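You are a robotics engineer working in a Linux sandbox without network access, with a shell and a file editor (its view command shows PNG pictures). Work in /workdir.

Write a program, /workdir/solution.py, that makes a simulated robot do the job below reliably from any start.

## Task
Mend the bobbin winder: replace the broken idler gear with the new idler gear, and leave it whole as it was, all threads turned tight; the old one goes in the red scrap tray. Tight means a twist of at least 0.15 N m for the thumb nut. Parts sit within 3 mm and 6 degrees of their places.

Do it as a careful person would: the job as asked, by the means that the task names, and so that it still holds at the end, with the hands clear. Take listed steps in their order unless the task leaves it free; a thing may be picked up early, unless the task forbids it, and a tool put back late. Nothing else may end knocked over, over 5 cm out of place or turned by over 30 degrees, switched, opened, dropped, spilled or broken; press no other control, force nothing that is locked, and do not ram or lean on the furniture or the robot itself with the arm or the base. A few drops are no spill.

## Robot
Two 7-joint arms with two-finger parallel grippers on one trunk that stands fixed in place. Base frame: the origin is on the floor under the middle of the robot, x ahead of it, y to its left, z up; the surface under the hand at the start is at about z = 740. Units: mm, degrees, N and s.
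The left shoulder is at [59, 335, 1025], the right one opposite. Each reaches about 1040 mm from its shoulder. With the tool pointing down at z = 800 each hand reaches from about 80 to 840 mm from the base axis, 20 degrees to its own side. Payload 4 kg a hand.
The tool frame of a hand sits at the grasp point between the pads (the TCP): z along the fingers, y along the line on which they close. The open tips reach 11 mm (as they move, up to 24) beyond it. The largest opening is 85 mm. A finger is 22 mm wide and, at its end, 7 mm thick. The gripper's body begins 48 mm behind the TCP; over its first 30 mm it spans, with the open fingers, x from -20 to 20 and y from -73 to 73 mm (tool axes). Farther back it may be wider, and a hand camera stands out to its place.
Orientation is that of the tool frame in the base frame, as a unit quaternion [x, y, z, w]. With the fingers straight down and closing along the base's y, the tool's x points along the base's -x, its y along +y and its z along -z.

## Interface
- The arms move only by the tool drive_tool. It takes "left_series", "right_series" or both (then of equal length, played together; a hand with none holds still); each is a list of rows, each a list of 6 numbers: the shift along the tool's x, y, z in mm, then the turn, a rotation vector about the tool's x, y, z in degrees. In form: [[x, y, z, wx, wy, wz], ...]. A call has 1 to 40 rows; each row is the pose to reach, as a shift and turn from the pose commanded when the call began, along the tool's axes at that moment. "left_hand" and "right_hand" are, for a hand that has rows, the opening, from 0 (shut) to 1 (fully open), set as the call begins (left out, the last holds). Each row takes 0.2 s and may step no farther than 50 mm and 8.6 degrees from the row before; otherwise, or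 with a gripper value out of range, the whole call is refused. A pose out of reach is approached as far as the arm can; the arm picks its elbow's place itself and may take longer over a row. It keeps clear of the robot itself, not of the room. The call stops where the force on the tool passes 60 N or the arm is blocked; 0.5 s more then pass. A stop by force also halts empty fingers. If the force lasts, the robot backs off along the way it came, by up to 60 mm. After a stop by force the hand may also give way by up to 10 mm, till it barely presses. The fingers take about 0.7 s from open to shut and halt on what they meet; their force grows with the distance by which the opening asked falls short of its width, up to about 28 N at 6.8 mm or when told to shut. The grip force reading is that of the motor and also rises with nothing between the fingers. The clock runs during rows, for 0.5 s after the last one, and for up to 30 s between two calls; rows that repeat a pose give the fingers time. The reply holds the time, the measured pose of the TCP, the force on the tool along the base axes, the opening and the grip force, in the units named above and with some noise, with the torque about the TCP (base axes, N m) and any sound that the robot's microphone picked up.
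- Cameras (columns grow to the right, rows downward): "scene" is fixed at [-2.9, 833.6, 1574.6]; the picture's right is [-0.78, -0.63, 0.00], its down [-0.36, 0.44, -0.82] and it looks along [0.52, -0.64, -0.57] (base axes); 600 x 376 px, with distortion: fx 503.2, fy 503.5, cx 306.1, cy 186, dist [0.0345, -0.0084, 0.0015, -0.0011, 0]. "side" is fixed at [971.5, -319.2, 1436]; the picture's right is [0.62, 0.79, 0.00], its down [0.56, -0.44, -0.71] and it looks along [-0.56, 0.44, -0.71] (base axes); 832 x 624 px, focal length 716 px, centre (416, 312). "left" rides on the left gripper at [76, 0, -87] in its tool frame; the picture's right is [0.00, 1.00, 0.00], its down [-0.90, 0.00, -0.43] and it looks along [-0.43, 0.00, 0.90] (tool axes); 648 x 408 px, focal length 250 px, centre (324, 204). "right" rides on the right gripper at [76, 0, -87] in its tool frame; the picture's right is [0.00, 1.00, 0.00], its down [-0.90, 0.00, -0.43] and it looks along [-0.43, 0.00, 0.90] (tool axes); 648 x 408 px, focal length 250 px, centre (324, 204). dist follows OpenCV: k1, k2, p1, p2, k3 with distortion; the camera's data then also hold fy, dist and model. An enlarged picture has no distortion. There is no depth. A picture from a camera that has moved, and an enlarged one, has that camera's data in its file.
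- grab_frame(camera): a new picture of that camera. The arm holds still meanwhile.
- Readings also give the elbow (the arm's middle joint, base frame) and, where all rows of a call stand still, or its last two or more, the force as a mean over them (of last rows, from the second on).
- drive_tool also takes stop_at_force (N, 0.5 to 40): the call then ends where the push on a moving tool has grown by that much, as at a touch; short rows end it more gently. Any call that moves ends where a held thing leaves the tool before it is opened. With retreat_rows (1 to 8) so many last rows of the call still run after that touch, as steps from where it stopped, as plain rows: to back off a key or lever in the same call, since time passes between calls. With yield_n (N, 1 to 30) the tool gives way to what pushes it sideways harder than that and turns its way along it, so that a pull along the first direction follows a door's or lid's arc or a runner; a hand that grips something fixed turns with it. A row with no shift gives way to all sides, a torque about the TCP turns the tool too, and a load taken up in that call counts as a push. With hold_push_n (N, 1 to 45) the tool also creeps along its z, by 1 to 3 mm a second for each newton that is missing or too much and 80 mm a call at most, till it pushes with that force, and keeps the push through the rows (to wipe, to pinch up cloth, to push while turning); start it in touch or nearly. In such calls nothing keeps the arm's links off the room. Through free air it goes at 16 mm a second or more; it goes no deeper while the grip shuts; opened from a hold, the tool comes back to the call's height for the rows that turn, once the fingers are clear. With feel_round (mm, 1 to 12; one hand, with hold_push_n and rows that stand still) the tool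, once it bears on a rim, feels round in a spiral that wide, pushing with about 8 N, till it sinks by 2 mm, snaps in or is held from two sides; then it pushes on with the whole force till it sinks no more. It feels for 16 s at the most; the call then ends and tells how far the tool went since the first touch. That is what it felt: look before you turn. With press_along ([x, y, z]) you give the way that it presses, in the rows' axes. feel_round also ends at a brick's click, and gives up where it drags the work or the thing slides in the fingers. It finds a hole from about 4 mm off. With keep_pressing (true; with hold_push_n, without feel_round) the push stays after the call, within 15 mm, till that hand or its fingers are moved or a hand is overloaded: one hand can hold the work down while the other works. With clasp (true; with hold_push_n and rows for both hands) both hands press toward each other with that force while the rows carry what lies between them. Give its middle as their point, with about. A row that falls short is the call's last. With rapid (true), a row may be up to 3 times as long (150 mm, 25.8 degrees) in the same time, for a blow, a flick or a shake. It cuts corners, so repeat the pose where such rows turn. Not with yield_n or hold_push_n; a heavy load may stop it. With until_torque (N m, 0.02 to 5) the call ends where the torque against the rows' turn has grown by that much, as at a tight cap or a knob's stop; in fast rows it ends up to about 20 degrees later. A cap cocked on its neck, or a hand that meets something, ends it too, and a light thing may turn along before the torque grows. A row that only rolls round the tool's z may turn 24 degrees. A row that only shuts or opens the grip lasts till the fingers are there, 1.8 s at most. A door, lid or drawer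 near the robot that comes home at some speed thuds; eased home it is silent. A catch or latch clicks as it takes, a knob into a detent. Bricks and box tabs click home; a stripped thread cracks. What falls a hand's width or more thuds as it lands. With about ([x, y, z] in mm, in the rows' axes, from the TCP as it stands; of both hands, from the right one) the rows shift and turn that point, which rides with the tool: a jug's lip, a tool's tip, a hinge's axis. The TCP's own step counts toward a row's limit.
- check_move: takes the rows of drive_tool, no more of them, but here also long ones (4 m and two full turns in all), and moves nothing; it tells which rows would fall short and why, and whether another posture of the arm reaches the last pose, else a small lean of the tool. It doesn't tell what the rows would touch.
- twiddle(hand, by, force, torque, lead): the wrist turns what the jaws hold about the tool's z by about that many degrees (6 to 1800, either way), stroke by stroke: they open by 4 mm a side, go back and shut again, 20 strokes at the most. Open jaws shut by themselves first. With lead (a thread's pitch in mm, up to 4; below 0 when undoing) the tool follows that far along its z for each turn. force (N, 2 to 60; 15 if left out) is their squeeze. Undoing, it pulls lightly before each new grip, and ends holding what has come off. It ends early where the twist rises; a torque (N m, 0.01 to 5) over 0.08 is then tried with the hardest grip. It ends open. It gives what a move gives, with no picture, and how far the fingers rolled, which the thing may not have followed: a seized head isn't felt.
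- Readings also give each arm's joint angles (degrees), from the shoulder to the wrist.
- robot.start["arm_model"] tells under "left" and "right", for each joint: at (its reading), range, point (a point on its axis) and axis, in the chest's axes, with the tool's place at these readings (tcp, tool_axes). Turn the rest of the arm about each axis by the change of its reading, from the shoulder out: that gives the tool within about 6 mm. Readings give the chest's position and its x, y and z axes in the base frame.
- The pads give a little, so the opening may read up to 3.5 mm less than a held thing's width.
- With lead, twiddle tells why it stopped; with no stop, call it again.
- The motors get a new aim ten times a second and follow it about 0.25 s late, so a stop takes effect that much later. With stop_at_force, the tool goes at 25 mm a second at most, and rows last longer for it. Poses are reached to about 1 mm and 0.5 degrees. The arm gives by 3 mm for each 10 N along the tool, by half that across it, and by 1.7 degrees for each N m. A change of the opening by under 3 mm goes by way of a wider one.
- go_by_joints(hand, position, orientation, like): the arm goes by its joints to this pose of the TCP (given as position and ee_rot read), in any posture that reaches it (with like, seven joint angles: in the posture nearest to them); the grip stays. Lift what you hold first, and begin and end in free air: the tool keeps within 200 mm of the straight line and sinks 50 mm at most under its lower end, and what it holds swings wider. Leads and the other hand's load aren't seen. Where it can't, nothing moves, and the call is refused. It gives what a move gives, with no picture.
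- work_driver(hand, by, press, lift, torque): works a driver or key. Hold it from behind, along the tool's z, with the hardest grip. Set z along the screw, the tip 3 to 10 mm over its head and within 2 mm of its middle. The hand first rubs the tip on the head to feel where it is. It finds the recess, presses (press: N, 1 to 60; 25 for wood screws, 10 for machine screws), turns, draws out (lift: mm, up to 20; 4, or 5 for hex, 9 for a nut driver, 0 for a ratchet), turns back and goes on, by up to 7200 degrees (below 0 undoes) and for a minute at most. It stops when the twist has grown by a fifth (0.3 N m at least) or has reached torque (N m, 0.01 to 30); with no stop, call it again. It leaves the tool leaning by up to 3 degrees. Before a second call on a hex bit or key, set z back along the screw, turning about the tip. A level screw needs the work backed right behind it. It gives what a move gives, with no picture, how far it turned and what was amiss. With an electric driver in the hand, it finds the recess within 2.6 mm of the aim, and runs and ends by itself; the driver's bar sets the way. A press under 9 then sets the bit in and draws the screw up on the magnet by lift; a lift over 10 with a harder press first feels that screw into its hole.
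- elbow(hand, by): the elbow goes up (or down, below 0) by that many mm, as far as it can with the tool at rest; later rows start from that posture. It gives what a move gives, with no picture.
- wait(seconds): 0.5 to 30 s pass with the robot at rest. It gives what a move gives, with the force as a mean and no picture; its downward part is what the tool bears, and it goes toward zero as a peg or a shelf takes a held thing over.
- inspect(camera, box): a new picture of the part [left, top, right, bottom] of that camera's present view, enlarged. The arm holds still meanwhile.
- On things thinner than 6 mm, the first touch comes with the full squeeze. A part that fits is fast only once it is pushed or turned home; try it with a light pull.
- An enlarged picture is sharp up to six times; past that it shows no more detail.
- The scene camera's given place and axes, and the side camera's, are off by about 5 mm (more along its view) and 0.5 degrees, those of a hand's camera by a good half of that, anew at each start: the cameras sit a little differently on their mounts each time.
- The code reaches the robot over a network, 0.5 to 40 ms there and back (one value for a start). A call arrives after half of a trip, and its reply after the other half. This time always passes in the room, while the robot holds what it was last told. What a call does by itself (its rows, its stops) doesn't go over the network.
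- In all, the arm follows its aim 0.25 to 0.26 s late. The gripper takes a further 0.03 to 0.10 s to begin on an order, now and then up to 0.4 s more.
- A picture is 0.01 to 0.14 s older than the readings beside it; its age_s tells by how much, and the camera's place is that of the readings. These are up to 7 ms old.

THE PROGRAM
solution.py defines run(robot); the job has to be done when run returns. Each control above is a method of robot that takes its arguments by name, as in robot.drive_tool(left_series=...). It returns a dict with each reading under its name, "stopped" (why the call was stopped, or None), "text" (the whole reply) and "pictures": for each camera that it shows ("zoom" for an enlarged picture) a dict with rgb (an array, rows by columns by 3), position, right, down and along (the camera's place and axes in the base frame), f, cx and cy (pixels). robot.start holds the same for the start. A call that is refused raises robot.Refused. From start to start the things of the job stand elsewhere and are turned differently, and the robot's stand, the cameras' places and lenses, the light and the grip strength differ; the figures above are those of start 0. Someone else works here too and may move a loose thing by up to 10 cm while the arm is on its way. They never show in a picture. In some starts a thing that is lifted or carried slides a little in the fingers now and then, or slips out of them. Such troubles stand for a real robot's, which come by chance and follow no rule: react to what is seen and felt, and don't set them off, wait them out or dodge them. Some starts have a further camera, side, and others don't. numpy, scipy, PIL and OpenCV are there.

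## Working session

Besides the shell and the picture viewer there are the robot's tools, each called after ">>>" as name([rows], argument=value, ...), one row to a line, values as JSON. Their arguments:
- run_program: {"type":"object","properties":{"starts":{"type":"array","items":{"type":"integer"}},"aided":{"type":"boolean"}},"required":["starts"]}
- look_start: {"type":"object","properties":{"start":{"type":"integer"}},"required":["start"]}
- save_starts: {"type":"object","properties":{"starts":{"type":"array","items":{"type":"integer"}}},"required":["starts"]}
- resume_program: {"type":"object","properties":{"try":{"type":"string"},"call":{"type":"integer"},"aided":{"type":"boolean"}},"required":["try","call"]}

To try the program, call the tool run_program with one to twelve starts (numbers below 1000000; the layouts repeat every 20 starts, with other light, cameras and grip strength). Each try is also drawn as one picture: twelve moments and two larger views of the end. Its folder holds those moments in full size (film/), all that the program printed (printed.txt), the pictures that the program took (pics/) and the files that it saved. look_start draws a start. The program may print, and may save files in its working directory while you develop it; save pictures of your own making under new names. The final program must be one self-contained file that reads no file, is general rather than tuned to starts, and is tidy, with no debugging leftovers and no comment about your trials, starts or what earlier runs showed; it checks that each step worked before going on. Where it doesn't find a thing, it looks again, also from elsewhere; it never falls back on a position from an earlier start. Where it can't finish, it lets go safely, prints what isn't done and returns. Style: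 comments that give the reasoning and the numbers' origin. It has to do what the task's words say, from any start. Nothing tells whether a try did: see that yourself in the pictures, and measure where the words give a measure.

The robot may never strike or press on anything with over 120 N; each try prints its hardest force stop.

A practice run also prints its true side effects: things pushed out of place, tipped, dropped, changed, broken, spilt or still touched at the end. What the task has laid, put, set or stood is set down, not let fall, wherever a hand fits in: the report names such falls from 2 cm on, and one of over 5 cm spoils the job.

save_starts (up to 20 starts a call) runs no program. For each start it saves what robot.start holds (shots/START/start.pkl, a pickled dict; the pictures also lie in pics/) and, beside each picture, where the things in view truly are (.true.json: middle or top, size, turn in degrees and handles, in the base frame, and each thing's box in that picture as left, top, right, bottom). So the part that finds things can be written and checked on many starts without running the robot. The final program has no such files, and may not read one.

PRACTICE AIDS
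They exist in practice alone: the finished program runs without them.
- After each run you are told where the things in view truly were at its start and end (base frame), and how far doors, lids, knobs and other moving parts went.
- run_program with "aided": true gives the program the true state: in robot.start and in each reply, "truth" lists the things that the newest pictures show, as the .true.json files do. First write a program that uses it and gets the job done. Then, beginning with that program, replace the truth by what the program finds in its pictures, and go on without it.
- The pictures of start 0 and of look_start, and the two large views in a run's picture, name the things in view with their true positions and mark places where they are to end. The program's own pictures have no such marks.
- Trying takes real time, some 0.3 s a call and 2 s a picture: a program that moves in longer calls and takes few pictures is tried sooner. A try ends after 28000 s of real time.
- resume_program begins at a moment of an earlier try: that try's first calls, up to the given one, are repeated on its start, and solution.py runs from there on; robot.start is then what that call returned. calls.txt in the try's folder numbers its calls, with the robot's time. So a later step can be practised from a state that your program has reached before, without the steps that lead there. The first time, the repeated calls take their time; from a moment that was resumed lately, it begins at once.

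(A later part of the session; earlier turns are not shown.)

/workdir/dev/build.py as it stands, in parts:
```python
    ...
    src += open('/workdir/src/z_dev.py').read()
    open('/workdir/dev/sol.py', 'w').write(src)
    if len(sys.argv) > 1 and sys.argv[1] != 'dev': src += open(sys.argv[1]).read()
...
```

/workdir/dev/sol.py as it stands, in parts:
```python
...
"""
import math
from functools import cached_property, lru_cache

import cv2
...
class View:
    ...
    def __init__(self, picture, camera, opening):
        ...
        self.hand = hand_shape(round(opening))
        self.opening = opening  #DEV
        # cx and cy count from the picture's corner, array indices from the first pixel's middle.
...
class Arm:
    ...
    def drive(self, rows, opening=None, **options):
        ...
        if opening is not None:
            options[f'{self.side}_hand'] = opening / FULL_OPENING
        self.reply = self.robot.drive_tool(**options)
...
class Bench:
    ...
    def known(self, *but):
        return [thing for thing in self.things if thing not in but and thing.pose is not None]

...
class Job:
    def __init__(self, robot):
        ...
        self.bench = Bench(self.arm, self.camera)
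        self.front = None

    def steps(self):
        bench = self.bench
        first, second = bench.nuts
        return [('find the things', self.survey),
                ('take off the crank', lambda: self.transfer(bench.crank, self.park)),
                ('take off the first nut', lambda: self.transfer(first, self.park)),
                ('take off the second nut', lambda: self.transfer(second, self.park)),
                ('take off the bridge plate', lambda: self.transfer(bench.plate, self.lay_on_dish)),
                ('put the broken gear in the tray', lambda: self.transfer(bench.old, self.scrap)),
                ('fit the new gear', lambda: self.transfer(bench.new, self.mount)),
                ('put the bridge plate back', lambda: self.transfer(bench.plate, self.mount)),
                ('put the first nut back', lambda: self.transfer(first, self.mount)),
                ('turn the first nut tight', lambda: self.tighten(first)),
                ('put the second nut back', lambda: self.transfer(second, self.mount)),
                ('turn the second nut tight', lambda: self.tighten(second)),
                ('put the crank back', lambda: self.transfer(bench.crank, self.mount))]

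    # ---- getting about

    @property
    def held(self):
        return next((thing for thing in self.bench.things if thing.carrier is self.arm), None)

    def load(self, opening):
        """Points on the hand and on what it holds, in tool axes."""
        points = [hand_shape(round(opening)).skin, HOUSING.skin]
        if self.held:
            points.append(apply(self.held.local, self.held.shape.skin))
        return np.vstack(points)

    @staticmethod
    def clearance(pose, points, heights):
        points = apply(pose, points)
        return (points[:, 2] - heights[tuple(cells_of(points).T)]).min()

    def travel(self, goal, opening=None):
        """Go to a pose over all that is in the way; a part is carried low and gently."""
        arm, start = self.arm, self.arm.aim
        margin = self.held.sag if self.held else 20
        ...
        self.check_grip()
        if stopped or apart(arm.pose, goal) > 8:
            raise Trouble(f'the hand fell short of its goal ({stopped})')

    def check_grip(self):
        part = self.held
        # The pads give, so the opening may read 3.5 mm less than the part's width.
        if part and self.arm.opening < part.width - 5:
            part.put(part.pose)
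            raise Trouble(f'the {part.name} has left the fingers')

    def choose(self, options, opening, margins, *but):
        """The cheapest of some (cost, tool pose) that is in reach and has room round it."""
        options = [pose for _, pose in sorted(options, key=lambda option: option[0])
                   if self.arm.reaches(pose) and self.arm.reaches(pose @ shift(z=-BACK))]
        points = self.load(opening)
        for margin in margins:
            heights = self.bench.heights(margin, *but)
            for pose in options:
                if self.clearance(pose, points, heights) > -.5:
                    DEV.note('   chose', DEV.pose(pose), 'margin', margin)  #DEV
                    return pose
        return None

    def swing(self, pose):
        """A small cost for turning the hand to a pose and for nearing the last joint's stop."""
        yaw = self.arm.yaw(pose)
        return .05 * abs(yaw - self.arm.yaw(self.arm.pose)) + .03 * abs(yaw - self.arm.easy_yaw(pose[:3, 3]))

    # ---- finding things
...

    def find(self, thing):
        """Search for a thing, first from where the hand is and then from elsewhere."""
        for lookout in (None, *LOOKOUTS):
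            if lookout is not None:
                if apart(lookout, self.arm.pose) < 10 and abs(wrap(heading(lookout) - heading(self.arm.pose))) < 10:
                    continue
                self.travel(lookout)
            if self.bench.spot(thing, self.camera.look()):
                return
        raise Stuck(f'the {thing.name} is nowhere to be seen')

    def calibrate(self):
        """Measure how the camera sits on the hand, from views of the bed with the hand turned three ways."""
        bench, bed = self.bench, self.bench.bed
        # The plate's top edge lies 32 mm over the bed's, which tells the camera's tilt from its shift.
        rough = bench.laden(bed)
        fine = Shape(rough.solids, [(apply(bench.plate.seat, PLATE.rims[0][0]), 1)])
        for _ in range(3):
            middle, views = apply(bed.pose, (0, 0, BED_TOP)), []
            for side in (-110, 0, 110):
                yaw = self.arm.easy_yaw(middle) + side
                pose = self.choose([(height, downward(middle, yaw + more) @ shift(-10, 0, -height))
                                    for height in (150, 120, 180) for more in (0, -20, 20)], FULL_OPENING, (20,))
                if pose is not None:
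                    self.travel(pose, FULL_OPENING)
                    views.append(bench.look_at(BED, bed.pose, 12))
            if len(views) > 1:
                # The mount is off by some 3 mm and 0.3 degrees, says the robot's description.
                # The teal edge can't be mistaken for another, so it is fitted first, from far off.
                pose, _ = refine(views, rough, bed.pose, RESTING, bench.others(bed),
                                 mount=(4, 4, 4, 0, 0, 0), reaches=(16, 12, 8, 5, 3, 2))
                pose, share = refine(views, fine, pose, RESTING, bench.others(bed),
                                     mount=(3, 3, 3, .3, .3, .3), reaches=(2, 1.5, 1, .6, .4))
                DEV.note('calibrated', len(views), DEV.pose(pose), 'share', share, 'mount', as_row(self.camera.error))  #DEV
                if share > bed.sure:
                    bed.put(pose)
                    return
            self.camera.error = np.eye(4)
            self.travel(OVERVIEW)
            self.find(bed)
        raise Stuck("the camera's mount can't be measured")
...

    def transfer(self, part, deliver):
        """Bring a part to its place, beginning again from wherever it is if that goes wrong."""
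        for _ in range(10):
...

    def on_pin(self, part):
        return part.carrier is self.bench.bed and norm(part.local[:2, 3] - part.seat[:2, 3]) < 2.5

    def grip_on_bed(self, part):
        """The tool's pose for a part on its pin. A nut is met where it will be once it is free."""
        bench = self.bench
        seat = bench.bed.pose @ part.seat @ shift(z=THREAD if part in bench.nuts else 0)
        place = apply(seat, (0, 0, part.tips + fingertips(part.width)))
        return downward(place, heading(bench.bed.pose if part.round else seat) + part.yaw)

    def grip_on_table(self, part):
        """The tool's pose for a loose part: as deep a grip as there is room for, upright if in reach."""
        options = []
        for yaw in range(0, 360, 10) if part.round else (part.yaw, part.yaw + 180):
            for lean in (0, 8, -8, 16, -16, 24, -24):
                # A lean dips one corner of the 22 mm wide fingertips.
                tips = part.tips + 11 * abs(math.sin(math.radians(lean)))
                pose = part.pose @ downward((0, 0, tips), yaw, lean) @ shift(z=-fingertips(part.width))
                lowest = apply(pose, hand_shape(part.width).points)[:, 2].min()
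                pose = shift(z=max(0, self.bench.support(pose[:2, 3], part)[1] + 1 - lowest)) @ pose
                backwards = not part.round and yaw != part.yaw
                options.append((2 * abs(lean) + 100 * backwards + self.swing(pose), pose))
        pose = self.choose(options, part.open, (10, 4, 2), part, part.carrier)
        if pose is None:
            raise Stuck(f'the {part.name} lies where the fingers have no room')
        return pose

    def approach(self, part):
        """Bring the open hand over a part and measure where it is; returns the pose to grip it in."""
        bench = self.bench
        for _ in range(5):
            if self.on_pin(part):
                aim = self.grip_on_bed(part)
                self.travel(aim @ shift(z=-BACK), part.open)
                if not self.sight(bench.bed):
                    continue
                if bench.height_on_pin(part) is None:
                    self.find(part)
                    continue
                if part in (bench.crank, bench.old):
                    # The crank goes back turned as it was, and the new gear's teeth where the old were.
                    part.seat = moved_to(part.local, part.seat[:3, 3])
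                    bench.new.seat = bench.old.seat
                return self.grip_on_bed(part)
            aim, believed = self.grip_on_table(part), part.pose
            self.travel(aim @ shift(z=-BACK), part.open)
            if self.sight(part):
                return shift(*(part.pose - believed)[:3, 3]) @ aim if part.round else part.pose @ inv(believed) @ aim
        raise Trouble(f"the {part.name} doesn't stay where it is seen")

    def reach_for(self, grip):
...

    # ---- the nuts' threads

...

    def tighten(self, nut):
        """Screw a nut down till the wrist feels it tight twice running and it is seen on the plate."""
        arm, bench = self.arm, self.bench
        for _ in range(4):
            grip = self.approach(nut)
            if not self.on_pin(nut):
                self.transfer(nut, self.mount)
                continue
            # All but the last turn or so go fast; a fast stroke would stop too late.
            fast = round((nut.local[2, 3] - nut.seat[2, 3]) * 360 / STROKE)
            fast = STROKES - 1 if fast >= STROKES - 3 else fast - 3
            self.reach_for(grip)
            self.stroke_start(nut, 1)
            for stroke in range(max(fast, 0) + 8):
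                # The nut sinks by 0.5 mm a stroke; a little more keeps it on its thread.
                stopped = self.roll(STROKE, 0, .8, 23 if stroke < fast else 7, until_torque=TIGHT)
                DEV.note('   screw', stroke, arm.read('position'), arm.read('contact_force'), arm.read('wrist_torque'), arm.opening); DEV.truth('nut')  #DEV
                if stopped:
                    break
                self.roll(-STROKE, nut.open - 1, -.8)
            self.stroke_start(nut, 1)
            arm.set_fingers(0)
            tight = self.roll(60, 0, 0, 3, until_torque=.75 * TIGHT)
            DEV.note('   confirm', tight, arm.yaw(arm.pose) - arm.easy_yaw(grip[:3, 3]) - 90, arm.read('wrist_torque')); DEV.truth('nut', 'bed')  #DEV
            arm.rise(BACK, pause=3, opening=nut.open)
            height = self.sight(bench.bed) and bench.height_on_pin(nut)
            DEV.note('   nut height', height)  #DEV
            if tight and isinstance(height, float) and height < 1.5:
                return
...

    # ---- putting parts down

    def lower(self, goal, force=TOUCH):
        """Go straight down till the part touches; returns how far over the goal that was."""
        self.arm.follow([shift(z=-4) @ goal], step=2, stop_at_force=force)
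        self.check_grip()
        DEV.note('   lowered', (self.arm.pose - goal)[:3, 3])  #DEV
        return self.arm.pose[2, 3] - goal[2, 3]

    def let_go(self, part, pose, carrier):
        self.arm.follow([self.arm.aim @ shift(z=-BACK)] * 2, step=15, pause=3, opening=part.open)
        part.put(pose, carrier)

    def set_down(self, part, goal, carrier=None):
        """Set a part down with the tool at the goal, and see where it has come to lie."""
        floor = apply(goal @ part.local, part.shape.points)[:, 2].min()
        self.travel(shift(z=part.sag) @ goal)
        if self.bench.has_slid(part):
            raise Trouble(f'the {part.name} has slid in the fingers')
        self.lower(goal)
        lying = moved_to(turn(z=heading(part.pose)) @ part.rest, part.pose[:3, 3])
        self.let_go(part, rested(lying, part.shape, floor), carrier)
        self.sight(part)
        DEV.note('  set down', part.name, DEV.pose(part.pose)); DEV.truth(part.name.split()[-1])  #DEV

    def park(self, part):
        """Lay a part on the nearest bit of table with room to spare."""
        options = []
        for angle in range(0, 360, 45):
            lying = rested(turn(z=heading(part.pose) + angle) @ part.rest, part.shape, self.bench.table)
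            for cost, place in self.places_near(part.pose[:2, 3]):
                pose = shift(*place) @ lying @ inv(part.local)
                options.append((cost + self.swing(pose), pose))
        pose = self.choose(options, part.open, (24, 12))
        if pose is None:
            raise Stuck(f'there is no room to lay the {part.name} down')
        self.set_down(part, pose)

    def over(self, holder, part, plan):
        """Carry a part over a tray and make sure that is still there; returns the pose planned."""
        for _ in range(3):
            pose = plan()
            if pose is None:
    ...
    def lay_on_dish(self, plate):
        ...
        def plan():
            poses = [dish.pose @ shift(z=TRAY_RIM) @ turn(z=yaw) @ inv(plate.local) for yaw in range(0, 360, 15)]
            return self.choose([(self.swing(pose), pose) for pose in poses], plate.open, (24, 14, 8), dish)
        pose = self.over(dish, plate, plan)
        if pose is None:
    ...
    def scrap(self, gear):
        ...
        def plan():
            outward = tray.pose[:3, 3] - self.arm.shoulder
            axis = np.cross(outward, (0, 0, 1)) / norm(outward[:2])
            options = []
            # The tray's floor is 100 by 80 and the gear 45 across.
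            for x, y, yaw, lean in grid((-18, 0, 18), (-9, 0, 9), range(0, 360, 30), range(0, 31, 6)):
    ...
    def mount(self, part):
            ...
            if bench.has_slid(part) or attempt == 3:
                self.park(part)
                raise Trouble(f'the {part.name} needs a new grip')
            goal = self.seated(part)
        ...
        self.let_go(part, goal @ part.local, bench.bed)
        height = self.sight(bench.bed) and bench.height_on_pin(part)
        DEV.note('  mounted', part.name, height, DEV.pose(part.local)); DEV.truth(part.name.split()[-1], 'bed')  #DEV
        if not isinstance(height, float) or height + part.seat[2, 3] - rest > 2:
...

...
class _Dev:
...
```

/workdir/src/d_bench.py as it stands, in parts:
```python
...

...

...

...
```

```bash
cd /workdir; cat > /tmp/p3.py <<'EOF'
import sys; sys.path.insert(0,'/workdir/dev')
from ed import *
sub('a', "import math\n", "import math\nfrom contextlib import suppress\n")
sub('d', "if thing not in but and thing.pose is not None]", "if thing not in but and thing.pose is not None and not thing.astray]")
between('d', "    @staticmethod\n    def levelled", "    def possible(", "")
sub('d', "pose = self.levelled(part, pose)", "pose = part.levelled(pose)")
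sub('d', "    def usual_grip(self, yaw,", '''    def levelled(self, pose):
        """A pose, tipped to lie at rest."""
        return moved_to(turn(z=heading(pose)) @ self.rest, pose[:3, 3])

    def usual_grip(self, yaw,''')

between('e', "        self.front = None\n", "    # ---- getting about", '''        self.front = None
        # Poses that the hand has failed to get to in the present step, and is not to try again.
        self.failed = []

    def steps(self):
        bench = self.bench
        first, second = bench.nuts
        return [('find the things', self.survey),
                ('take off the crank', lambda: self.transfer(bench.crank, self.put_aside)),
                ('take off the first nut', lambda: self.transfer(first, self.put_aside)),
                ('take off the second nut', lambda: self.transfer(second, self.put_aside)),
                ('take off the bridge plate', lambda: self.transfer(bench.plate, self.put_aside)),
                ('put the broken gear in the tray', lambda: self.transfer(bench.old, self.scrap)),
                ('fit the new gear', lambda: self.transfer(bench.new, self.mount)),
                ('put the bridge plate back', lambda: self.transfer(bench.plate, self.mount)),
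                ('put the first nut back', lambda: self.transfer(first, self.mount)),
                ('turn the first nut tight', lambda: self.persist(first, self.tighten, 4)),
                ('put the second nut back', lambda: self.transfer(second, self.mount)),
                ('turn the second nut tight', lambda: self.persist(second, self.tighten, 4)),
                ('put the crank back', lambda: self.transfer(bench.crank, self.mount))]

    def persist(self, part, attempt, tries):
        """Repeat an attempt with a part till it goes through, each time from wherever the part then is."""
        arm = self.arm
        self.failed.clear()
        for _ in range(tries):
            try:
                return attempt(part)
            except Trouble as trouble:
                print(f'{trouble}; going on from there')
                DEV.note('TROUBLE', trouble); DEV.truth(part.name.split()[-1])  #DEV
                if not self.held:
                    back = arm.aim @ shift(z=-25)
                    arm.follow([back, shift(z=35) @ back], step=15, pause=3, opening=arm.opening + GAP)
                    part.astray = True
        raise Stuck(f'the {part.name} is still not right after {tries} attempts')

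    def transfer(self, part, deliver):
        """Bring a part to its place. One that has fallen askew is first laid down the right way up."""
        def attempt(part):
            if self.held is not part:
                self.take(part)
            (self.put_aside if part.awkward else deliver)(part)
        self.persist(part, attempt, 14)

''')
sub('c', "options[f'{self.side}_hand'] = opening / FULL_OPENING", "options[f'{self.side}_hand'] = min(opening / FULL_OPENING, 1.)")

between('e', "        if stopped or apart(arm.pose, goal) > 8:", "    def swing(", '''        if stopped or apart(arm.pose, goal) > 8:
            self.failed += [goal, goal @ shift(z=BACK)]
            raise Trouble(f'the hand fell short of its goal ({stopped})')

    def check_grip(self):
        part = self.held
        # Nothing that the fingers hold is thinner than the plate's 8 mm.
        if part and self.arm.opening < 5:
            part.put(part.pose)
            raise Trouble(f'the {part.name} has left the fingers')

    def choose(self, options, opening, margins, *but):
        """The cheapest of some (cost, tool pose) that is in reach and has the widest of the margins round it."""
        options = [pose for _, pose in sorted(options, key=lambda option: option[0])
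                   if self.arm.reaches(pose) and self.arm.reaches(pose @ shift(z=-BACK))]
        points = self.load(opening)
        for margin in margins:
            heights = self.bench.heights(margin, *but)
            for pose in options:
                if self.clearance(pose, points, heights) < -.5 or any(alike(pose, bad, 50, 10) for bad in self.failed):
                    continue
                if slant(pose) < 35 or self.arm.manages(pose):
                    DEV.note('   chose', DEV.pose(pose), 'margin', margin)  #DEV
                    return pose
                self.failed.append(pose)
        return None

''')

between('e', "    def find(self, thing):", "    def calibrate(self):", '''    def find(self, thing):
        """Search for a thing that stands upright, first from where the hand is and then from elsewhere."""
        for lookout in (None, *LOOKOUTS):
            if lookout is not None:
                if alike(lookout, self.arm.pose, 10, 10):
                    continue
                self.travel(lookout)
            if self.bench.spot(thing, self.camera.look()):
                return
        raise Trouble(f"the {thing.name} isn't to be seen")

    def circle(self, place, backs, look):
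        """Pictures of a place with the open hand turned three ways, from the first distance that will do."""
        arm, views = self.arm, []
        axis = np.cross(arm.outward(place), (0, 0, 1))
        for side in (-110, 0, 110):
            options = [(lean + rank, shift(*place) @ turn(*axis * lean)
                        @ downward((0, 0, 0), arm.easy_yaw(place) + side + more) @ shift(-10, 0, -back))
                       for lean in (0, 15, 30) for rank, back in enumerate(backs) for more in (0, -20, 20)]
            pose = self.choose(options, FULL_OPENING, (20,))
            if pose is not None:
                self.travel(pose, FULL_OPENING)
                views.append(look())
        return views if len(views) > 1 else []

    def hunt(self, part):
        """Search for a part that may have fallen and lie any way up: where it was last, then round about."""
        bench, last = self.bench, part.pose[:2, 3]
        part.astray = True
        size = part.shape.radius + norm(part.shape.middle - part.mark[0]) + 10
        for away in ((0, 0), (0, 200), (0, -200), (-160, 0), (200, 0)):
            near = np.r_[last + away, bench.table + 30]
            wide = self.circle(near, (130, 160, 100), self.camera.look)
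            places = bench.marks(part, wide, near) if wide else []
            DEV.marks(bench, part, wide, near, places)  #DEV
            for place in places[:3]:
                box = grid(*[(-size, size)] * 3) + place
                close = self.circle(place, (90, 110, 130), lambda: self.camera.look(box))
                if close and bench.tumbled(part, close, place):
                    return
        raise Stuck(f'the {part.name} is nowhere to be seen')

''')
between('e', "            middle, views = apply(bed.pose, (0, 0, BED_TOP)), []", "                # The mount is off by", '''            views = self.circle(apply(bed.pose, (0, 0, BED_TOP)), (120, 150, 180), lambda: bench.look_at(BED, bed.pose, 12))
            if views:
''')

between('e', "    def transfer(self, part, deliver):\n        \"\"\"Bring a part to its place, beginning", "    def grip_on_bed(", '''    def on_pin(self, part):
        if part.carrier is not self.bench.bed:
            return False
        off = inv(part.seat) @ part.local
        return (norm(off[:2, 3]) < 2.5 and off[2, 3] < 15 and angle_between(off[2, :3], (0, 0, 1)) < 10
                and (part.round or abs(heading(off)) < 10))

''')

between('e', "    def grip_on_table(self, part):", "    # ---- the nuts' threads", '''    def grip_on_table(self, part):
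        """The tool's pose for a loose part and the part's width there; the usual grip if that can be had."""
        def pick(grips, width, margins):
            poses = [(cost, part.pose @ grip) for cost, grip in grips]
            return self.choose([(cost + self.swing(pose), pose) for cost, pose in poses], width + GAP, margins, part)

        pose = pick(part.usual_grips(), part.width, (10, 4, 2)) if part.off_rest(part.pose) < 1 else None
        part.awkward = pose is None
        if not part.awkward:
            return pose, part.width
        grips = [(pick(part.other_grips(middle, width), width, (8, 3)), width) for middle, width in part.handles]
        grips = [(pose, width) for pose, width in grips if pose is not None]
        DEV.note('   other grips', [(w, DEV.pose(p), as_row(inv(part.pose) @ p).round().tolist(), round(part.landings(inv(part.pose) @ p, w + GAP).min())) for p, w in grips], 'failed', len(self.failed))  #DEV
        if not grips:
            raise Stuck(f'the {part.name} lies where the fingers have no room')
        return min(grips, key=lambda grip: part.landings(inv(part.pose) @ grip[0], grip[1] + GAP).min())

    def approach(self, part):
        """Bring the open hand over a part and measure where it is; returns the grip's pose and width."""
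        bench = self.bench
        if part.astray and norm((part.pose - bench.bed.pose @ part.seat)[:2, 3]) < 10:
            # Lost from over its pin, it has most likely dropped back on that.
            part.put(bench.bed.pose @ part.seat, bench.bed)
        for _ in range(5):
            if part.astray:
                self.hunt(part)
            if self.on_pin(part):
                self.travel(self.grip_on_bed(part) @ shift(z=-BACK), part.open)
                if self.sight(bench.bed):
                    if bench.height_on_pin(part) is not None:
                        self.note_seat(part)
                        return self.grip_on_bed(part), part.width
                    part.astray = True
            else:
                (aim, width), believed = self.grip_on_table(part), part.pose
                self.travel(aim @ shift(z=-BACK), width + GAP)
                # What lies askew may not show from here, but it has just been measured from three sides.
                if bench.check(part) or part.awkward:
                    change = shift(*(part.pose - believed)[:3, 3]) if part.round else part.pose @ inv(believed)
                    return change @ aim, width
                part.astray = not bench.spot(part, self.camera.look())
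        raise Trouble(f"the {part.name} doesn't stay where it is seen")

    def note_seat(self, part):
        """The crank is to go back turned as it was at first, and the new gear's teeth where the old were."""
        bench = self.bench
        if part in (bench.crank, bench.old) and not part.taken:
            part.seat = moved_to(part.local, part.seat[:3, 3])
            bench.new.seat = bench.old.seat
        part.taken, part.awkward = True, False

    def reach_for(self, grip):
        """Put the open fingers round a part, stopping if they meet anything."""
        arm = self.arm
        if not arm.follow([grip @ shift(z=-30), grip], step=5, stop_at_force=2 * TOUCH):
            arm.settle(grip)
        elif apart(arm.pose, grip) < 3.5:
            # That is deep enough; the tips have met what the part lies on.
            arm.rise(1.5)
        else:
            self.failed.append(grip)
            raise Trouble('the fingers met something on their way down')

    def take(self, part):
        bench, arm = self.bench, self.arm
        (grip, width), mounted = self.approach(part), self.on_pin(part)
        DEV.note('  take', part.name, DEV.pose(part.pose), 'awkward' * part.awkward); DEV.truth(part.name.split()[-1], 'bed')  #DEV
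        self.reach_for(grip)
        if mounted and part in bench.nuts:
            self.undo(part)
        arm.set_fingers(0)
        DEV.note('  gripped', arm.opening, arm.read('grasp_force'), arm.read('contact_force'))  #DEV
        # The pads give, so the opening may read 3.5 mm less than the part's width.
        if not -5 < arm.opening - width < 4:
            self.failed.append(grip)
            raise Trouble(f'the fingers missed the {part.name}')
        part.put(part.pose, arm)
        if not part.awkward:
            # The pads push the part to the middle between them.
            part.local[1, 3] = 0
        bench.measure_grip(part)
        self.lift(part, mounted)

    def lift(self, part, mounted):
        """Lift a part clear of all round it, gently in case it is caught."""
        arm, bed = self.arm, self.bench.bed.pose
        clear = shift(z=max(5, 12 - self.clearance(part.pose, part.shape.skin, self.bench.heights(4)))) @ arm.aim
        if mounted and part is self.bench.crank:
            # It is snapped on. Pulled slowly, it comes off and leaves the winder standing.
            arm.rise(8, step=1)
        for _ in range(4):
            stopped = arm.follow([clear], step=3, stop_at_force=2 * TOUCH)
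            self.check_grip()
            if not stopped:
                return
            if not mounted:
                # Only the plate and the gears overhang, so it is drawn away from their row.
                aside = shift(*bed[:3, 1] * math.copysign(12, apply(inv(bed), arm.pose[:3, 3])[1]))
                arm.follow([shift(z=-1) @ aside @ arm.aim], step=3, stop_at_force=TOUCH)
                clear = aside @ clear
        raise Stuck(f"the {part.name} doesn't come free")

''')

between('e', "    def tighten(self, nut):", "    # ---- putting parts down", '''    def tighten(self, nut):
        """Screw a nut down till the wrist feels it tight twice running and it is seen on the plate."""
        arm, bench = self.arm, self.bench
        grip, _ = self.approach(nut)
        if not self.on_pin(nut):
            self.transfer(nut, self.mount)
            raise Trouble('a thumb nut had to be put on again')
        # All but the last turn or so go fast; a fast stroke would stop too late.
        fast = round((nut.local[2, 3] - nut.seat[2, 3]) * 360 / STROKE)
        fast = STROKES - 1 if fast >= STROKES - 3 else fast - 3
        self.reach_for(grip)
        self.stroke_start(nut, 1)
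        for stroke in range(max(fast, 0) + 8):
            # The nut sinks by 0.5 mm a stroke; a little more keeps it on its thread.
            stopped = self.roll(STROKE, 0, .8, 23 if stroke < fast else 7, until_torque=TIGHT)
            DEV.note('   screw', stroke, arm.read('position'), arm.read('contact_force'), arm.read('wrist_torque'), arm.opening); DEV.truth('nut')  #DEV
            if stopped:
                break
            self.roll(-STROKE, nut.open - 1, -.8)
        self.stroke_start(nut, 1)
        arm.set_fingers(0)
        tight = self.roll(60, 0, 0, 3, until_torque=.75 * TIGHT)
        DEV.note('   confirm', tight, arm.yaw(arm.pose) - arm.easy_yaw(grip[:3, 3]) - 90, arm.read('wrist_torque')); DEV.truth('nut', 'bed')  #DEV
        arm.rise(BACK, pause=3, opening=nut.open)
        if not tight or not self.seen_down(nut):
            raise Trouble("a thumb nut isn't tight yet")

''')

between('e', "    def lower(self, goal", "    def over(self", '''    def lower(self, goal, force=TOUCH):
        """Go straight down till the part touches; returns how far over the goal that was."""
        self.arm.follow([shift(z=-8) @ goal], step=2, stop_at_force=force)
        self.check_grip()
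        DEV.note('   lowered', (self.arm.pose - goal)[:3, 3])  #DEV
        return self.arm.pose[2, 3] - goal[2, 3]

    def let_go(self, part, pose, carrier):
        self.arm.follow([self.arm.aim @ shift(z=-BACK)] * 2, step=15, pause=3, opening=self.arm.opening + GAP)
        part.put(pose, carrier)

    def set_down(self, part, goal, carrier=None):
        """Set a part down with the tool at the goal, and see where it has come to lie."""
        floor = apply(goal @ part.local, part.shape.points)[:, 2].min() if carrier else self.bench.table
        self.travel(shift(z=part.sag) @ goal)
        if self.bench.has_slid(part):
            raise Trouble(f'the {part.name} has slid in the fingers')
        self.lower(goal)
        self.let_go(part, rested(part.levelled(part.pose), part.shape, floor), carrier)
        if part.awkward:
            raise Trouble(f'the {part.name} was laid down for a better grip')
        if not self.bench.check(part) and not self.bench.spot(part, self.camera.look()):
            raise Trouble(f"the {part.name} doesn't lie where it was set down")
        DEV.note('  set down', part.name, DEV.pose(part.pose)); DEV.truth(part.name.split()[-1])  #DEV

    def laid(self, part, lying):
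        """The tool's pose that lays the held part so, with a cost that also looks to the next grip."""
        arm, pose = self.arm, lying @ inv(part.local)
        cost = self.swing(pose)
        if not part.round and abs(wrap(heading(lying) + part.yaw - arm.easy_yaw(pose[:3, 3]))) > 130:
            cost += 60
        if part.awkward:
            # The hand leans best to its sides, and the next grip may need the opposite lean.
            cost += 50 * abs(pose[:3, 2] @ arm.outward(pose[:3, 3]))
        return cost, pose

    def put_aside(self, part):
        if part is self.bench.plate:
            self.lay_on_dish(part)
        else:
            self.park(part)

    def park(self, part):
        """Lay a part on the nearest bit of table with room to spare, as near upright as the grip allows."""
        grip, opening, options = inv(part.local), self.arm.opening + GAP, []
        lie = part.lies[part.landings(grip, opening).argmin()]
        lie = shift(z=self.bench.table - apply(lie @ grip, self.load(opening))[:, 2].min()) @ lie
        for angle in range(0, 360, 30):
            lying = turn(z=heading(self.arm.pose) - heading(lie @ grip) + angle) @ lie
            for far, place in self.places_near(part.pose[:2, 3]):
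                cost, pose = self.laid(part, shift(*place) @ lying)
                options.append((far + cost, pose))
        pose = self.choose(options, opening, (24, 12))
        if pose is None:
            raise Stuck(f'there is no room to lay the {part.name} down')
        DEV.note('   park', 'off rest', part.off_rest(lie), 'slant', slant(pose), 'failed', len(self.failed))  #DEV
        self.set_down(part, pose)

''')
sub('e', """            poses = [dish.pose @ shift(z=TRAY_RIM) @ turn(z=yaw) @ inv(plate.local) for yaw in range(0, 360, 15)]
            return self.choose([(self.swing(pose), pose) for pose in poses], plate.open, (24, 14, 8), dish)
""", """            options = [self.laid(plate, dish.pose @ shift(z=TRAY_RIM) @ turn(z=yaw)) for yaw in range(0, 360, 15)]
            return self.choose(options, plate.open, (24, 14, 8), dish)
""")
sub('e', """            outward = tray.pose[:3, 3] - self.arm.shoulder
            axis = np.cross(outward, (0, 0, 1)) / norm(outward[:2])
            options = []
""", """            axis, options = np.cross(self.arm.outward(tray.pose[:3, 3]), (0, 0, 1)), []
""")
sub('e', """                self.park(part)
                raise Trouble(f'the {part.name} needs a new grip')""", """                self.put_aside(part)
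                raise Trouble(f'the {part.name} needs a new grip')""")
between('e', "        height = self.sight(bench.bed) and bench.height_on_pin(part)\n        DEV.note('  mounted'", "\n\ndef run(robot):", '''        if not self.seen_down(part, rest - part.seat[2, 3]):
            raise Trouble(f"the {part.name} isn't seen on its seat")

    def seen_down(self, part, rest=0.):
        """Whether a part is seen on its pin, no higher than it should be. Such heights are good to 2 mm."""
        height = self.bench.height_on_pin(part) if self.sight(self.bench.bed) else None
        DEV.note('  mounted', part.name, height, DEV.pose(part.local)); DEV.truth(part.name.split()[-1], 'bed')  #DEV
        return height is not None and height < rest + 2.6

    def withdraw(self):
        """Set down what the hand still holds, and leave the hand clear of everything."""
        arm = self.arm
        if self.held:
            with suppress(Trouble, Stuck):
                self.park(self.held)
        if self.held:
            arm.rise(-150, step=3, stop_at_force=TOUCH)
        arm.rise(max(0, self.bench.table + 220 - arm.pose[2, 3]), pause=3, opening=arm.opening + GAP)
''')
sub('z', "    def close(s):", '''    def state(s, B, part, views, **more):
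        T = [t for t in s.last.get('truth', []) if 'centre' in t]
        return dict(index=B.things.index(part), name=part.name, truth=T, poses=[t.pose for t in B.things], astray=[t.astray for t in B.things], carriers=[B.things.index(t.carrier) if t.carrier in B.things else None for t in B.things], table=B.table, error=B.camera.error, gains=B.camera.gains, leaflet=cv2.imencode('.png', np.clip(B.leaflet, 0, 255).astype(np.uint8))[1], views=[dict(v.raw, rgb=cv2.imencode('.png', np.ascontiguousarray(v.raw['rgb']))[1], opening=v.opening) for v in views], **more)
    def marks(s, B, part, views, near, places):
        if not s.f: return
        s.nh = getattr(s, 'nh', 0) + 1
        s.note('   marks', s.nh, part.name, len(views), [np.round(p).tolist() for p in places[:4]]); s.truth(part.name.split()[-1])
        _pickle.dump(s.state(B, part, views, near=near), open('marks%02d.pkl' % s.nh, 'wb'))
    def tumbled(s, B, part, views, place, fits):
        if not s.f: return
        s.nt = getattr(s, 'nt', 0) + 1
        s.note('   tumbled', s.nt, part.name, [(round(float(q), 2), round(tilt(p))) for p, q in fits[:5]], apply(fits[0][0], part.shape.middle) if fits else None); s.truth(part.name.split()[-1])
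        _pickle.dump(s.state(B, part, views, place=place), open('tumbled%02d.pkl' % s.nt, 'wb'))
        if fits: cv2.imwrite('tumbled%02d.jpg' % s.nt, np.hstack([s.draw(v, part.shape, fits[0][0], B.others(part))[:, 100:-100] for v in views]))
    def close(s):''')
sub('b', "self.opening = opening  #DEV", "self.opening, self.raw = opening, picture  #DEV")
EOF
python3 /tmp/p3.py
cat > dev/x5.py <<'EOF'


# deliberate slip-outs while lifting or carrying
_rng = None; _job = None; _plan = {}
_init, _take, _drive = Job.__init__, Job.take, Arm.drive
WHICH = None
def _init2(self, robot):
    global _rng, _job
    _init(self, robot); _job = self
    _rng = np.random.default_rng(int(abs(np.array(robot.start['pictures']['left']['rgb'], float).sum())) % 100000)
    names = [n for n, _ in self.steps() if 'find' not in n and 'tight' not in n]
    _plan['steps'] = set(_rng.choice(WHICH or names, min(COUNT, len(WHICH or names)), replace=False).tolist()); _plan['left'] = None
    DEV.note('PLAN', _plan['steps'])
_note = DEV.note
def _note2(*a):
    if a and a[0] == 'STEP':
        _plan['left'] = int(_rng.choice([0, 1], p=[.25, .75])) if a[1] in _plan['steps'] else None
    _note(*a)
DEV.note = _note2
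def _drive2(self, rows, opening=None, **options):
    if _job and self is _job.arm and _job.held and _plan['left'] is not None and len(rows) > 3 and opening is None and (options.get('stop_at_force') or np.abs(np.array(rows)[:, :3]).max() > 12):
        if _plan['left'] == 0:
            _plan['left'] = None
            k = int(_rng.integers(len(rows) * (.6 if options.get('stop_at_force') else .15), max(len(rows) - 1, 3)))
            _drive(self, rows[:max(k, 1)], None, **options)
            _note('INJECT', _job.held.name, DEV.pose(_job.held.pose))
            _drive(self, [np.zeros(6)] * 2, self.opening + 14); _drive(self, [np.zeros(6)] * 2, 0)
            return 'left the tool'
        _plan['left'] -= 1
    return _drive(self, rows, opening, **options)
Job.__init__, Arm.drive = _init2, _drive2
COUNT = 3
EOF
python3 dev/build.py dev/x5.py && python3 -m pyflakes dev/sol.py 2>&1 | head; cd dev && python3 -c "
from sol import *
import time
for P_ in (Crank(), Nut('n','dark',np.eye(4)), Gear('g','pale',.45), Plate('p','pale',np.eye(4))):
    print(P_.name, len(P_.usual_grips()), len(P_.shape.skin), P_.shape.radius.round(1), P_.sag.round(1))
    for name,att in (('y90',turn(y=90)),('x152',turn(x=152)),('x180',turn(x=180)),('x135',turn(x=135)),('x60',turn(x=60))):
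        P_.put(rested(att,P_.shape,0)); t=time.time(); out=[]
        for m,w in P_.handles[:2]:
            G=[(c,g) for c,g in P_.other_grips(m,w) if apply(P_.pose@g,np.vstack([hand_shape(w+9).points,HOUSING.points]))[:,2].min()>-.5]
            if G:
                c,g=min(G,key=lambda x:x[0]); k=P_.landings(g,w+9).argmin(); out.append((w,len(G),round(c),'pick slant',round(slant(P_.pose@g)),'lie',round(P_.off_rest(P_.lies[k])),'slant',round(slant(P_.lies[k]@g))))
        print('  ',name,'%.1fs'%(time.time()-t),out)
print(len(hand_shape(31).skin))
"
```

```text
1749 lines
python3.13: No module named pyflakes
crank 17 530 35.8 18.4
   y90 0.2s [(22, 32, 81, 'pick slant', 0, 'lie', 90, 'slant', 0), (16, 100, 11, 'pick slant', 60, 'lie', 0, 'slant', 43)]
   x152 0.2s [(22, 1346, 110, 'pick slant', 40, 'lie', 90, 'slant', 60), (16, 25, 875, 'pick slant', 57, 'lie', 90, 'slant', 83)]
   x180 0.2s [(22, 1280, 101, 'pick slant', 60, 'lie', 90, 'slant', 30), (16, 110, 263, 'pick slant', 60, 'lie', 90, 'slant', 64)]
   x135 0.2s [(22, 1344, 5, 'pick slant', 55, 'lie', 0, 'slant', 48), (16, 2, 1093, 'pick slant', 55, 'lie', 90, 'slant', 90)]
   x60 0.2s [(22, 792, -13, 'pick slant', 30, 'lie', 0, 'slant', 2), (16, 349, -13, 'pick slant', 30, 'lie', 0, 'slant', 2)]
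n 792 304 13.8 15.1
   y90 0.2s [(23, 200, 6, 'pick slant', 60, 'lie', 0, 'slant', 30)]
   x152 0.3s [(23, 360, 60, 'pick slant', 62, 'lie', 50, 'slant', 40)]
   x180 0.3s [(23, 576, 95, 'pick slant', 60, 'lie', 80, 'slant', 40)]
   x135 0.3s [(23, 328, 48, 'pick slant', 45, 'lie', 30, 'slant', 60)]
   x60 0.2s [(23, 258, -14, 'pick slant', 60, 'lie', 0, 'slant', 0)]
g 540 700 25.0 16.8
   y90 0.3s [(44, 514, 9, 'pick slant', 61, 'lie', 10, 'slant', 20)]
   x152 0.4s [(44, 1033, 51, 'pick slant', 62, 'lie', 40, 'slant', 50)]
   x180 0.4s [(44, 1632, 76, 'pick slant', 60, 'lie', 70, 'slant', 50)]
   x135 0.4s [(44, 578, 40, 'pick slant', 47, 'lie', 30, 'slant', 60)]
   x60 0.4s [(22, 103, -6, 'pick slant', 60, 'lie', 0, 'slant', 0), (44, 586, -6, 'pick slant', 60, 'lie', 0, 'slant', 0)]
p 28 874 89.0 26.4
   y90 0.1s [(26, 72, 2, 'pick slant', 60, 'lie', 7, 'slant', 23), (26, 70, 7, 'pick slant', 60, 'lie', 7, 'slant', 23)]
   x152 0.2s []
   x180 0.2s [(26, 18, 4633, 'pick slant', 20, 'lie', 7, 'slant', 153), (26, 18, 4589, 'pick slant', 20, 'lie', 7, 'slant', 153)]
   x135 0.2s []
   x60 0.1s []
5566
```

```bash
cd /workdir; cat > /tmp/p4.py <<'EOF'
import sys; sys.path.insert(0,'/workdir/dev')
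from ed import *
sub('d', """class Thing:""", '''def strain(slant):
    """What a slant of the hand costs, in the degrees by which a part may lie off upright to spare it."""
    return slant ** 2 / 120 + 20 * np.maximum(slant - STEEPEST, 0)


class Thing:''')
sub('d', """            if slant(self.pose @ centred) > STEEPEST:
                continue
""", """            steep = slant(self.pose @ centred)
            if steep > STEEPEST:
                continue
""")
sub('d', """                    grips.append((abs(aside) - 2 * depth + self.landings(grip, width + GAP).min(), grip))
""", """                    cost = abs(aside) - 2 * depth + strain(steep) + self.landings(grip, width + GAP).min()
                    grips.append((cost, grip))
""")
sub('d', """        slants = angle_between(ups, -grip[:3, 2])
        return angle_between(ups, self.rest[2, :3]) + 8 * fall + .4 * slants + 20 * np.maximum(slants - STEEPEST, 0)
""", """        return angle_between(ups, self.rest[2, :3]) + 8 * fall + strain(angle_between(ups, -grip[:3, 2]))
""")
EOF
python3 /tmp/p4.py; python3 dev/build.py dev/x5.py
```

```text
1755 lines
```

>>> run_program(starts=[144,145,146,147], aided=true)

```text
start 144: the program ran to its end; ended at 854 s after 451 calls; force stops 0; side effects: none; picture: runs/017_start144/film.png
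truly, at the start (base frame, mm): bobbin winder bed middle [350.0, 113.0, 773.0], turned -142.0 degrees; drive gear middle [378.0, 134.0, 784.0], turned -142.0 degrees; spindle gear middle [316.0, 86.0, 787.0], turned -142.0 degrees; idler gear middle [499.0, 288.0, 751.0], turned 85.0 degrees; bridge plate middle [351.0, 113.0, 790.0], turned -142.0 degrees; thumb nut middle [411.0, 160.0, 802.0], turned -142.0 degrees; thumb nut middle [291.0, 67.0, 802.0], turned -142.0 degrees; crank middle [368.0, 148.0, 820.0], turned -142.0 degrees; broken idler gear middle [340.0, 105.0, 773.0], turned -142.0 degrees; red scrap tray top [495.0, -71.0, 744.0], turned 101.0 degrees; scrap tray middle [495.0, -71.0, 748.0], turned -79.0 degrees; spares dish middle [421.0, 419.0, 748.0], turned -97.0 degrees; bobbin winder leaflet middle [681.0, 180.0, 873.0], turned -95.0 degrees
truly, at the end (base frame, mm): bobbin winder bed middle [349.0, 114.0, 773.0], turned -142.0 degrees; drive gear middle [377.0, 135.0, 784.0], turned -142.0 degrees; spindle gear middle [316.0, 87.0, 787.0], turned -142.0 degrees; idler gear middle [339.0, 105.0, 773.0], turned 62.0 degrees; bridge plate middle [421.0, 419.0, 760.0], turned -82.0 degrees; thumb nut middle [488.0, 191.0, 748.0], turned 26.0 degrees; thumb nut middle [348.0, -14.0, 748.0], turned -12.0 degrees; crank middle [375.0, 283.0, 757.0], turned -172.0 degrees; broken idler gear middle [495.0, -72.0, 755.0], turned -120.0 degrees; red scrap tray top [495.0, -71.0, 744.0], turned 101.0 degrees; spares dish middle [421.0, 419.0, 748.0], turned -97.0 degrees
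the thumb nut has left the fingers; going on from there
the thumb nut was laid down for a better grip; going on from there
the bridge plate needs a new grip; going on from there
the hand fell short of its goal (None); going on from there
the hand fell short of its goal (None); going on from there
the hand fell short of its goal (None); going on from there
the hand fell short of its goal (None); going on from there
the hand fell short of its goal (None); going on from there
the hand fell short of its goal (None); going on from there
the hand fell short of its goal (None); going on from there
the hand fell short of its goal (None); going on from there
the hand fell short of its goal (None); going on from there
the hand fell short of its goal (None); going on from there
the hand fell short of its goal (None); going on from there
the hand fell short of its goal (None); going on from there
the hand fell short of its goal (None); going on from there
Stopped: the bridge plate is still not right after 14 attempts. Not done: put the bridge plate back, put the first nut back, turn the first nut tight, put the second nut back, turn the second nut tight, put the crank back.

start 145: the program ran to its end; ended at 801 s after 422 calls; force stops 0; side effects: none; picture: runs/017_start145/film.png
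truly, at the start (base frame, mm): bobbin winder bed middle [465.0, 49.0, 773.0], turned -89.0 degrees; drive gear middle [465.0, 84.0, 784.0], turned -89.0 degrees; spindle gear middle [466.0, 6.0, 787.0], turned -89.0 degrees; idler gear middle [641.0, 188.0, 751.0], turned -17.0 degrees; bridge plate middle [465.0, 50.0, 790.0], turned -89.0 degrees; thumb nut middle [464.0, 126.0, 802.0], turned -89.0 degrees; thumb nut middle [467.0, -26.0, 802.0], turned -89.0 degrees; crank middle [448.0, 83.0, 820.0], turned -89.0 degrees; broken idler gear middle [466.0, 36.0, 773.0], turned -89.0 degrees; red scrap tray top [613.0, 46.0, 744.0], turned -85.0 degrees; spares dish middle [541.0, 269.0, 748.0], turned -97.0 degrees; scrap tray middle [613.0, 46.0, 748.0], turned 95.0 degrees; bobbin winder leaflet middle [826.0, 41.0, 873.0], turned -87.0 degrees
truly, at the end (base frame, mm): bobbin winder bed middle [463.0, 50.0, 773.0], turned -88.0 degrees; drive gear middle [461.0, 85.0, 784.0], turned -87.0 degrees; spindle gear middle [464.0, 7.0, 787.0], turned -86.0 degrees; idler gear middle [463.0, 37.0, 773.0], turned -164.0 degrees; bridge plate middle [462.0, 51.0, 790.0], turned -88.0 degrees; thumb nut middle [460.0, 127.0, 802.0], turned -120.0 degrees; thumb nut middle [466.0, -25.0, 802.0], turned 110.0 degrees; crank middle [444.0, 85.0, 820.0], turned -87.0 degrees; broken idler gear middle [614.0, 45.0, 755.0], turned -102.0 degrees; red scrap tray top [613.0, 46.0, 744.0], turned -85.0 degrees; scrap tray middle [613.0, 46.0, 748.0], turned 95.0 degrees; spares dish middle [541.0, 269.0, 748.0], turned -97.0 degrees; bobbin winder leaflet middle [826.0, 41.0, 873.0], turned -87.0 degrees
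the thumb nut has left the fingers; going on from there
the bridge plate has slid in the fingers; going on from there
the broken gear has left the fingers; going on from there
the thumb nut needs a new grip; going on from there
The bobbin winder is mended.

start 146: the program ran to its end; ended at 468 s after 259 calls; force stops 0; side effects: none; picture: runs/017_start146/film.png
truly, at the start (base frame, mm): bobbin winder bed middle [446.0, 79.0, 773.0], turned -92.0 degrees; drive gear middle [447.0, 114.0, 784.0], turned -92.0 degrees; spindle gear middle [444.0, 36.0, 787.0], turned -92.0 degrees; idler gear middle [450.0, 221.0, 751.0], turned -2.0 degrees; bridge plate middle [446.0, 80.0, 790.0], turned -92.0 degrees; thumb nut middle [449.0, 156.0, 802.0], turned -92.0 degrees; thumb nut middle [443.0, 4.0, 802.0], turned -92.0 degrees; crank middle [431.0, 114.0, 820.0], turned -92.0 degrees; broken idler gear middle [446.0, 66.0, 773.0], turned -92.0 degrees; red scrap tray top [553.0, -162.0, 744.0], turned 78.0 degrees; spares dish middle [470.0, 320.0, 748.0], turned -97.0 degrees; scrap tray middle [553.0, -162.0, 748.0], turned -102.0 degrees; bobbin winder leaflet middle [749.0, 97.0, 873.0], turned -82.0 degrees
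truly, at the end (base frame, mm): bobbin winder bed middle [444.0, 79.0, 773.0], turned -91.0 degrees; drive gear middle [445.0, 114.0, 784.0], turned -91.0 degrees; spindle gear middle [444.0, 36.0, 787.0], turned -91.0 degrees; idler gear middle [450.0, 221.0, 751.0], turned -2.0 degrees; bridge plate middle [445.0, 80.0, 790.0], turned -91.0 degrees; thumb nut middle [558.0, 238.0, 751.0], turned -13.0 degrees; thumb nut middle [443.0, 4.0, 802.0], turned -91.0 degrees; crank middle [548.0, 142.0, 757.0], turned 178.0 degrees; broken idler gear middle [444.0, 66.0, 773.0], turned -91.0 degrees; red scrap tray top [553.0, -162.0, 744.0], turned 78.0 degrees; spares dish middle [470.0, 320.0, 748.0], turned -97.0 degrees; bobbin winder leaflet middle [751.0, 97.0, 873.0], turned -83.0 degrees
the thumb nut has left the fingers; going on from there
the thumb nut has slid in the fingers; going on from there
the thumb nut was laid down for a better grip; going on from there
the thumb nut was laid down for a better grip; going on from there
the hand fell short of its goal (None); going on from there
the hand fell short of its goal (None); going on from there
the hand fell short of its goal (None); going on from there
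the hand fell short of its goal (None); going on from there
the hand fell short of its goal (None); going on from there
the hand fell short of its goal (None); going on from there
the hand fell short of its goal (None); going on from there
the hand fell short of its goal (None); going on from there
the hand fell short of its goal (None); going on from there
the hand fell short of its goal (None); going on from there
Stopped: the thumb nut is still not right after 14 attempts. Not done: take off the first nut, take off the second nut, take off the bridge plate, put the broken gear in the tray, fit the new gear, put the bridge plate back, put the first nut back, turn the first nut tight, put the second nut back, turn the second nut tight, put the crank back.

start 147: the program ran to its end; ended at 538 s after 289 calls; force stops 0; side effects: none; picture: runs/017_start147/film.png
truly, at the start (base frame, mm): bobbin winder bed middle [551.0, 208.0, 773.0], turned -124.0 degrees; drive gear middle [571.0, 237.0, 784.0], turned -124.0 degrees; spindle gear middle [526.0, 173.0, 787.0], turned -124.0 degrees; idler gear middle [622.0, 442.0, 751.0], turned 154.0 degrees; bridge plate middle [551.0, 209.0, 790.0], turned -124.0 degrees; thumb nut middle [594.0, 272.0, 802.0], turned -124.0 degrees; thumb nut middle [508.0, 146.0, 802.0], turned -124.0 degrees; crank middle [557.0, 247.0, 820.0], turned -124.0 degrees; broken idler gear middle [543.0, 197.0, 773.0], turned -124.0 degrees; red scrap tray top [596.0, -107.0, 744.0], turned 109.0 degrees; spares dish middle [497.0, 410.0, 748.0], turned -90.0 degrees; scrap tray middle [596.0, -107.0, 748.0], turned -71.0 degrees; bobbin winder leaflet middle [786.0, 203.0, 873.0], turned -94.0 degrees
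truly, at the end (base frame, mm): bobbin winder bed middle [550.0, 208.0, 773.0], turned -125.0 degrees; drive gear middle [570.0, 236.0, 784.0], turned -125.0 degrees; spindle gear middle [526.0, 172.0, 787.0], turned -119.0 degrees; idler gear middle [543.0, 197.0, 773.0], turned -21.0 degrees; bridge plate middle [498.0, 410.0, 760.0], turned 60.0 degrees; thumb nut middle [615.0, 110.0, 748.0], turned -68.0 degrees; thumb nut middle [508.0, 66.0, 748.0], turned 66.0 degrees; crank middle [590.0, 373.0, 757.0], turned -125.0 degrees; broken idler gear middle [597.0, -106.0, 755.0], turned -128.0 degrees; red scrap tray top [596.0, -107.0, 744.0], turned 109.0 degrees; bobbin winder leaflet middle [786.0, 203.0, 873.0], turned -94.0 degrees; spares dish middle [497.0, 410.0, 748.0], turned -90.0 degrees
the bridge plate has left the fingers; going on from there
the broken gear has left the fingers; going on from there
the bridge plate has left the fingers; going on from there
the bridge plate has slid in the fingers; going on from there
the bridge plate needs a new grip; going on from there
CRASH
```

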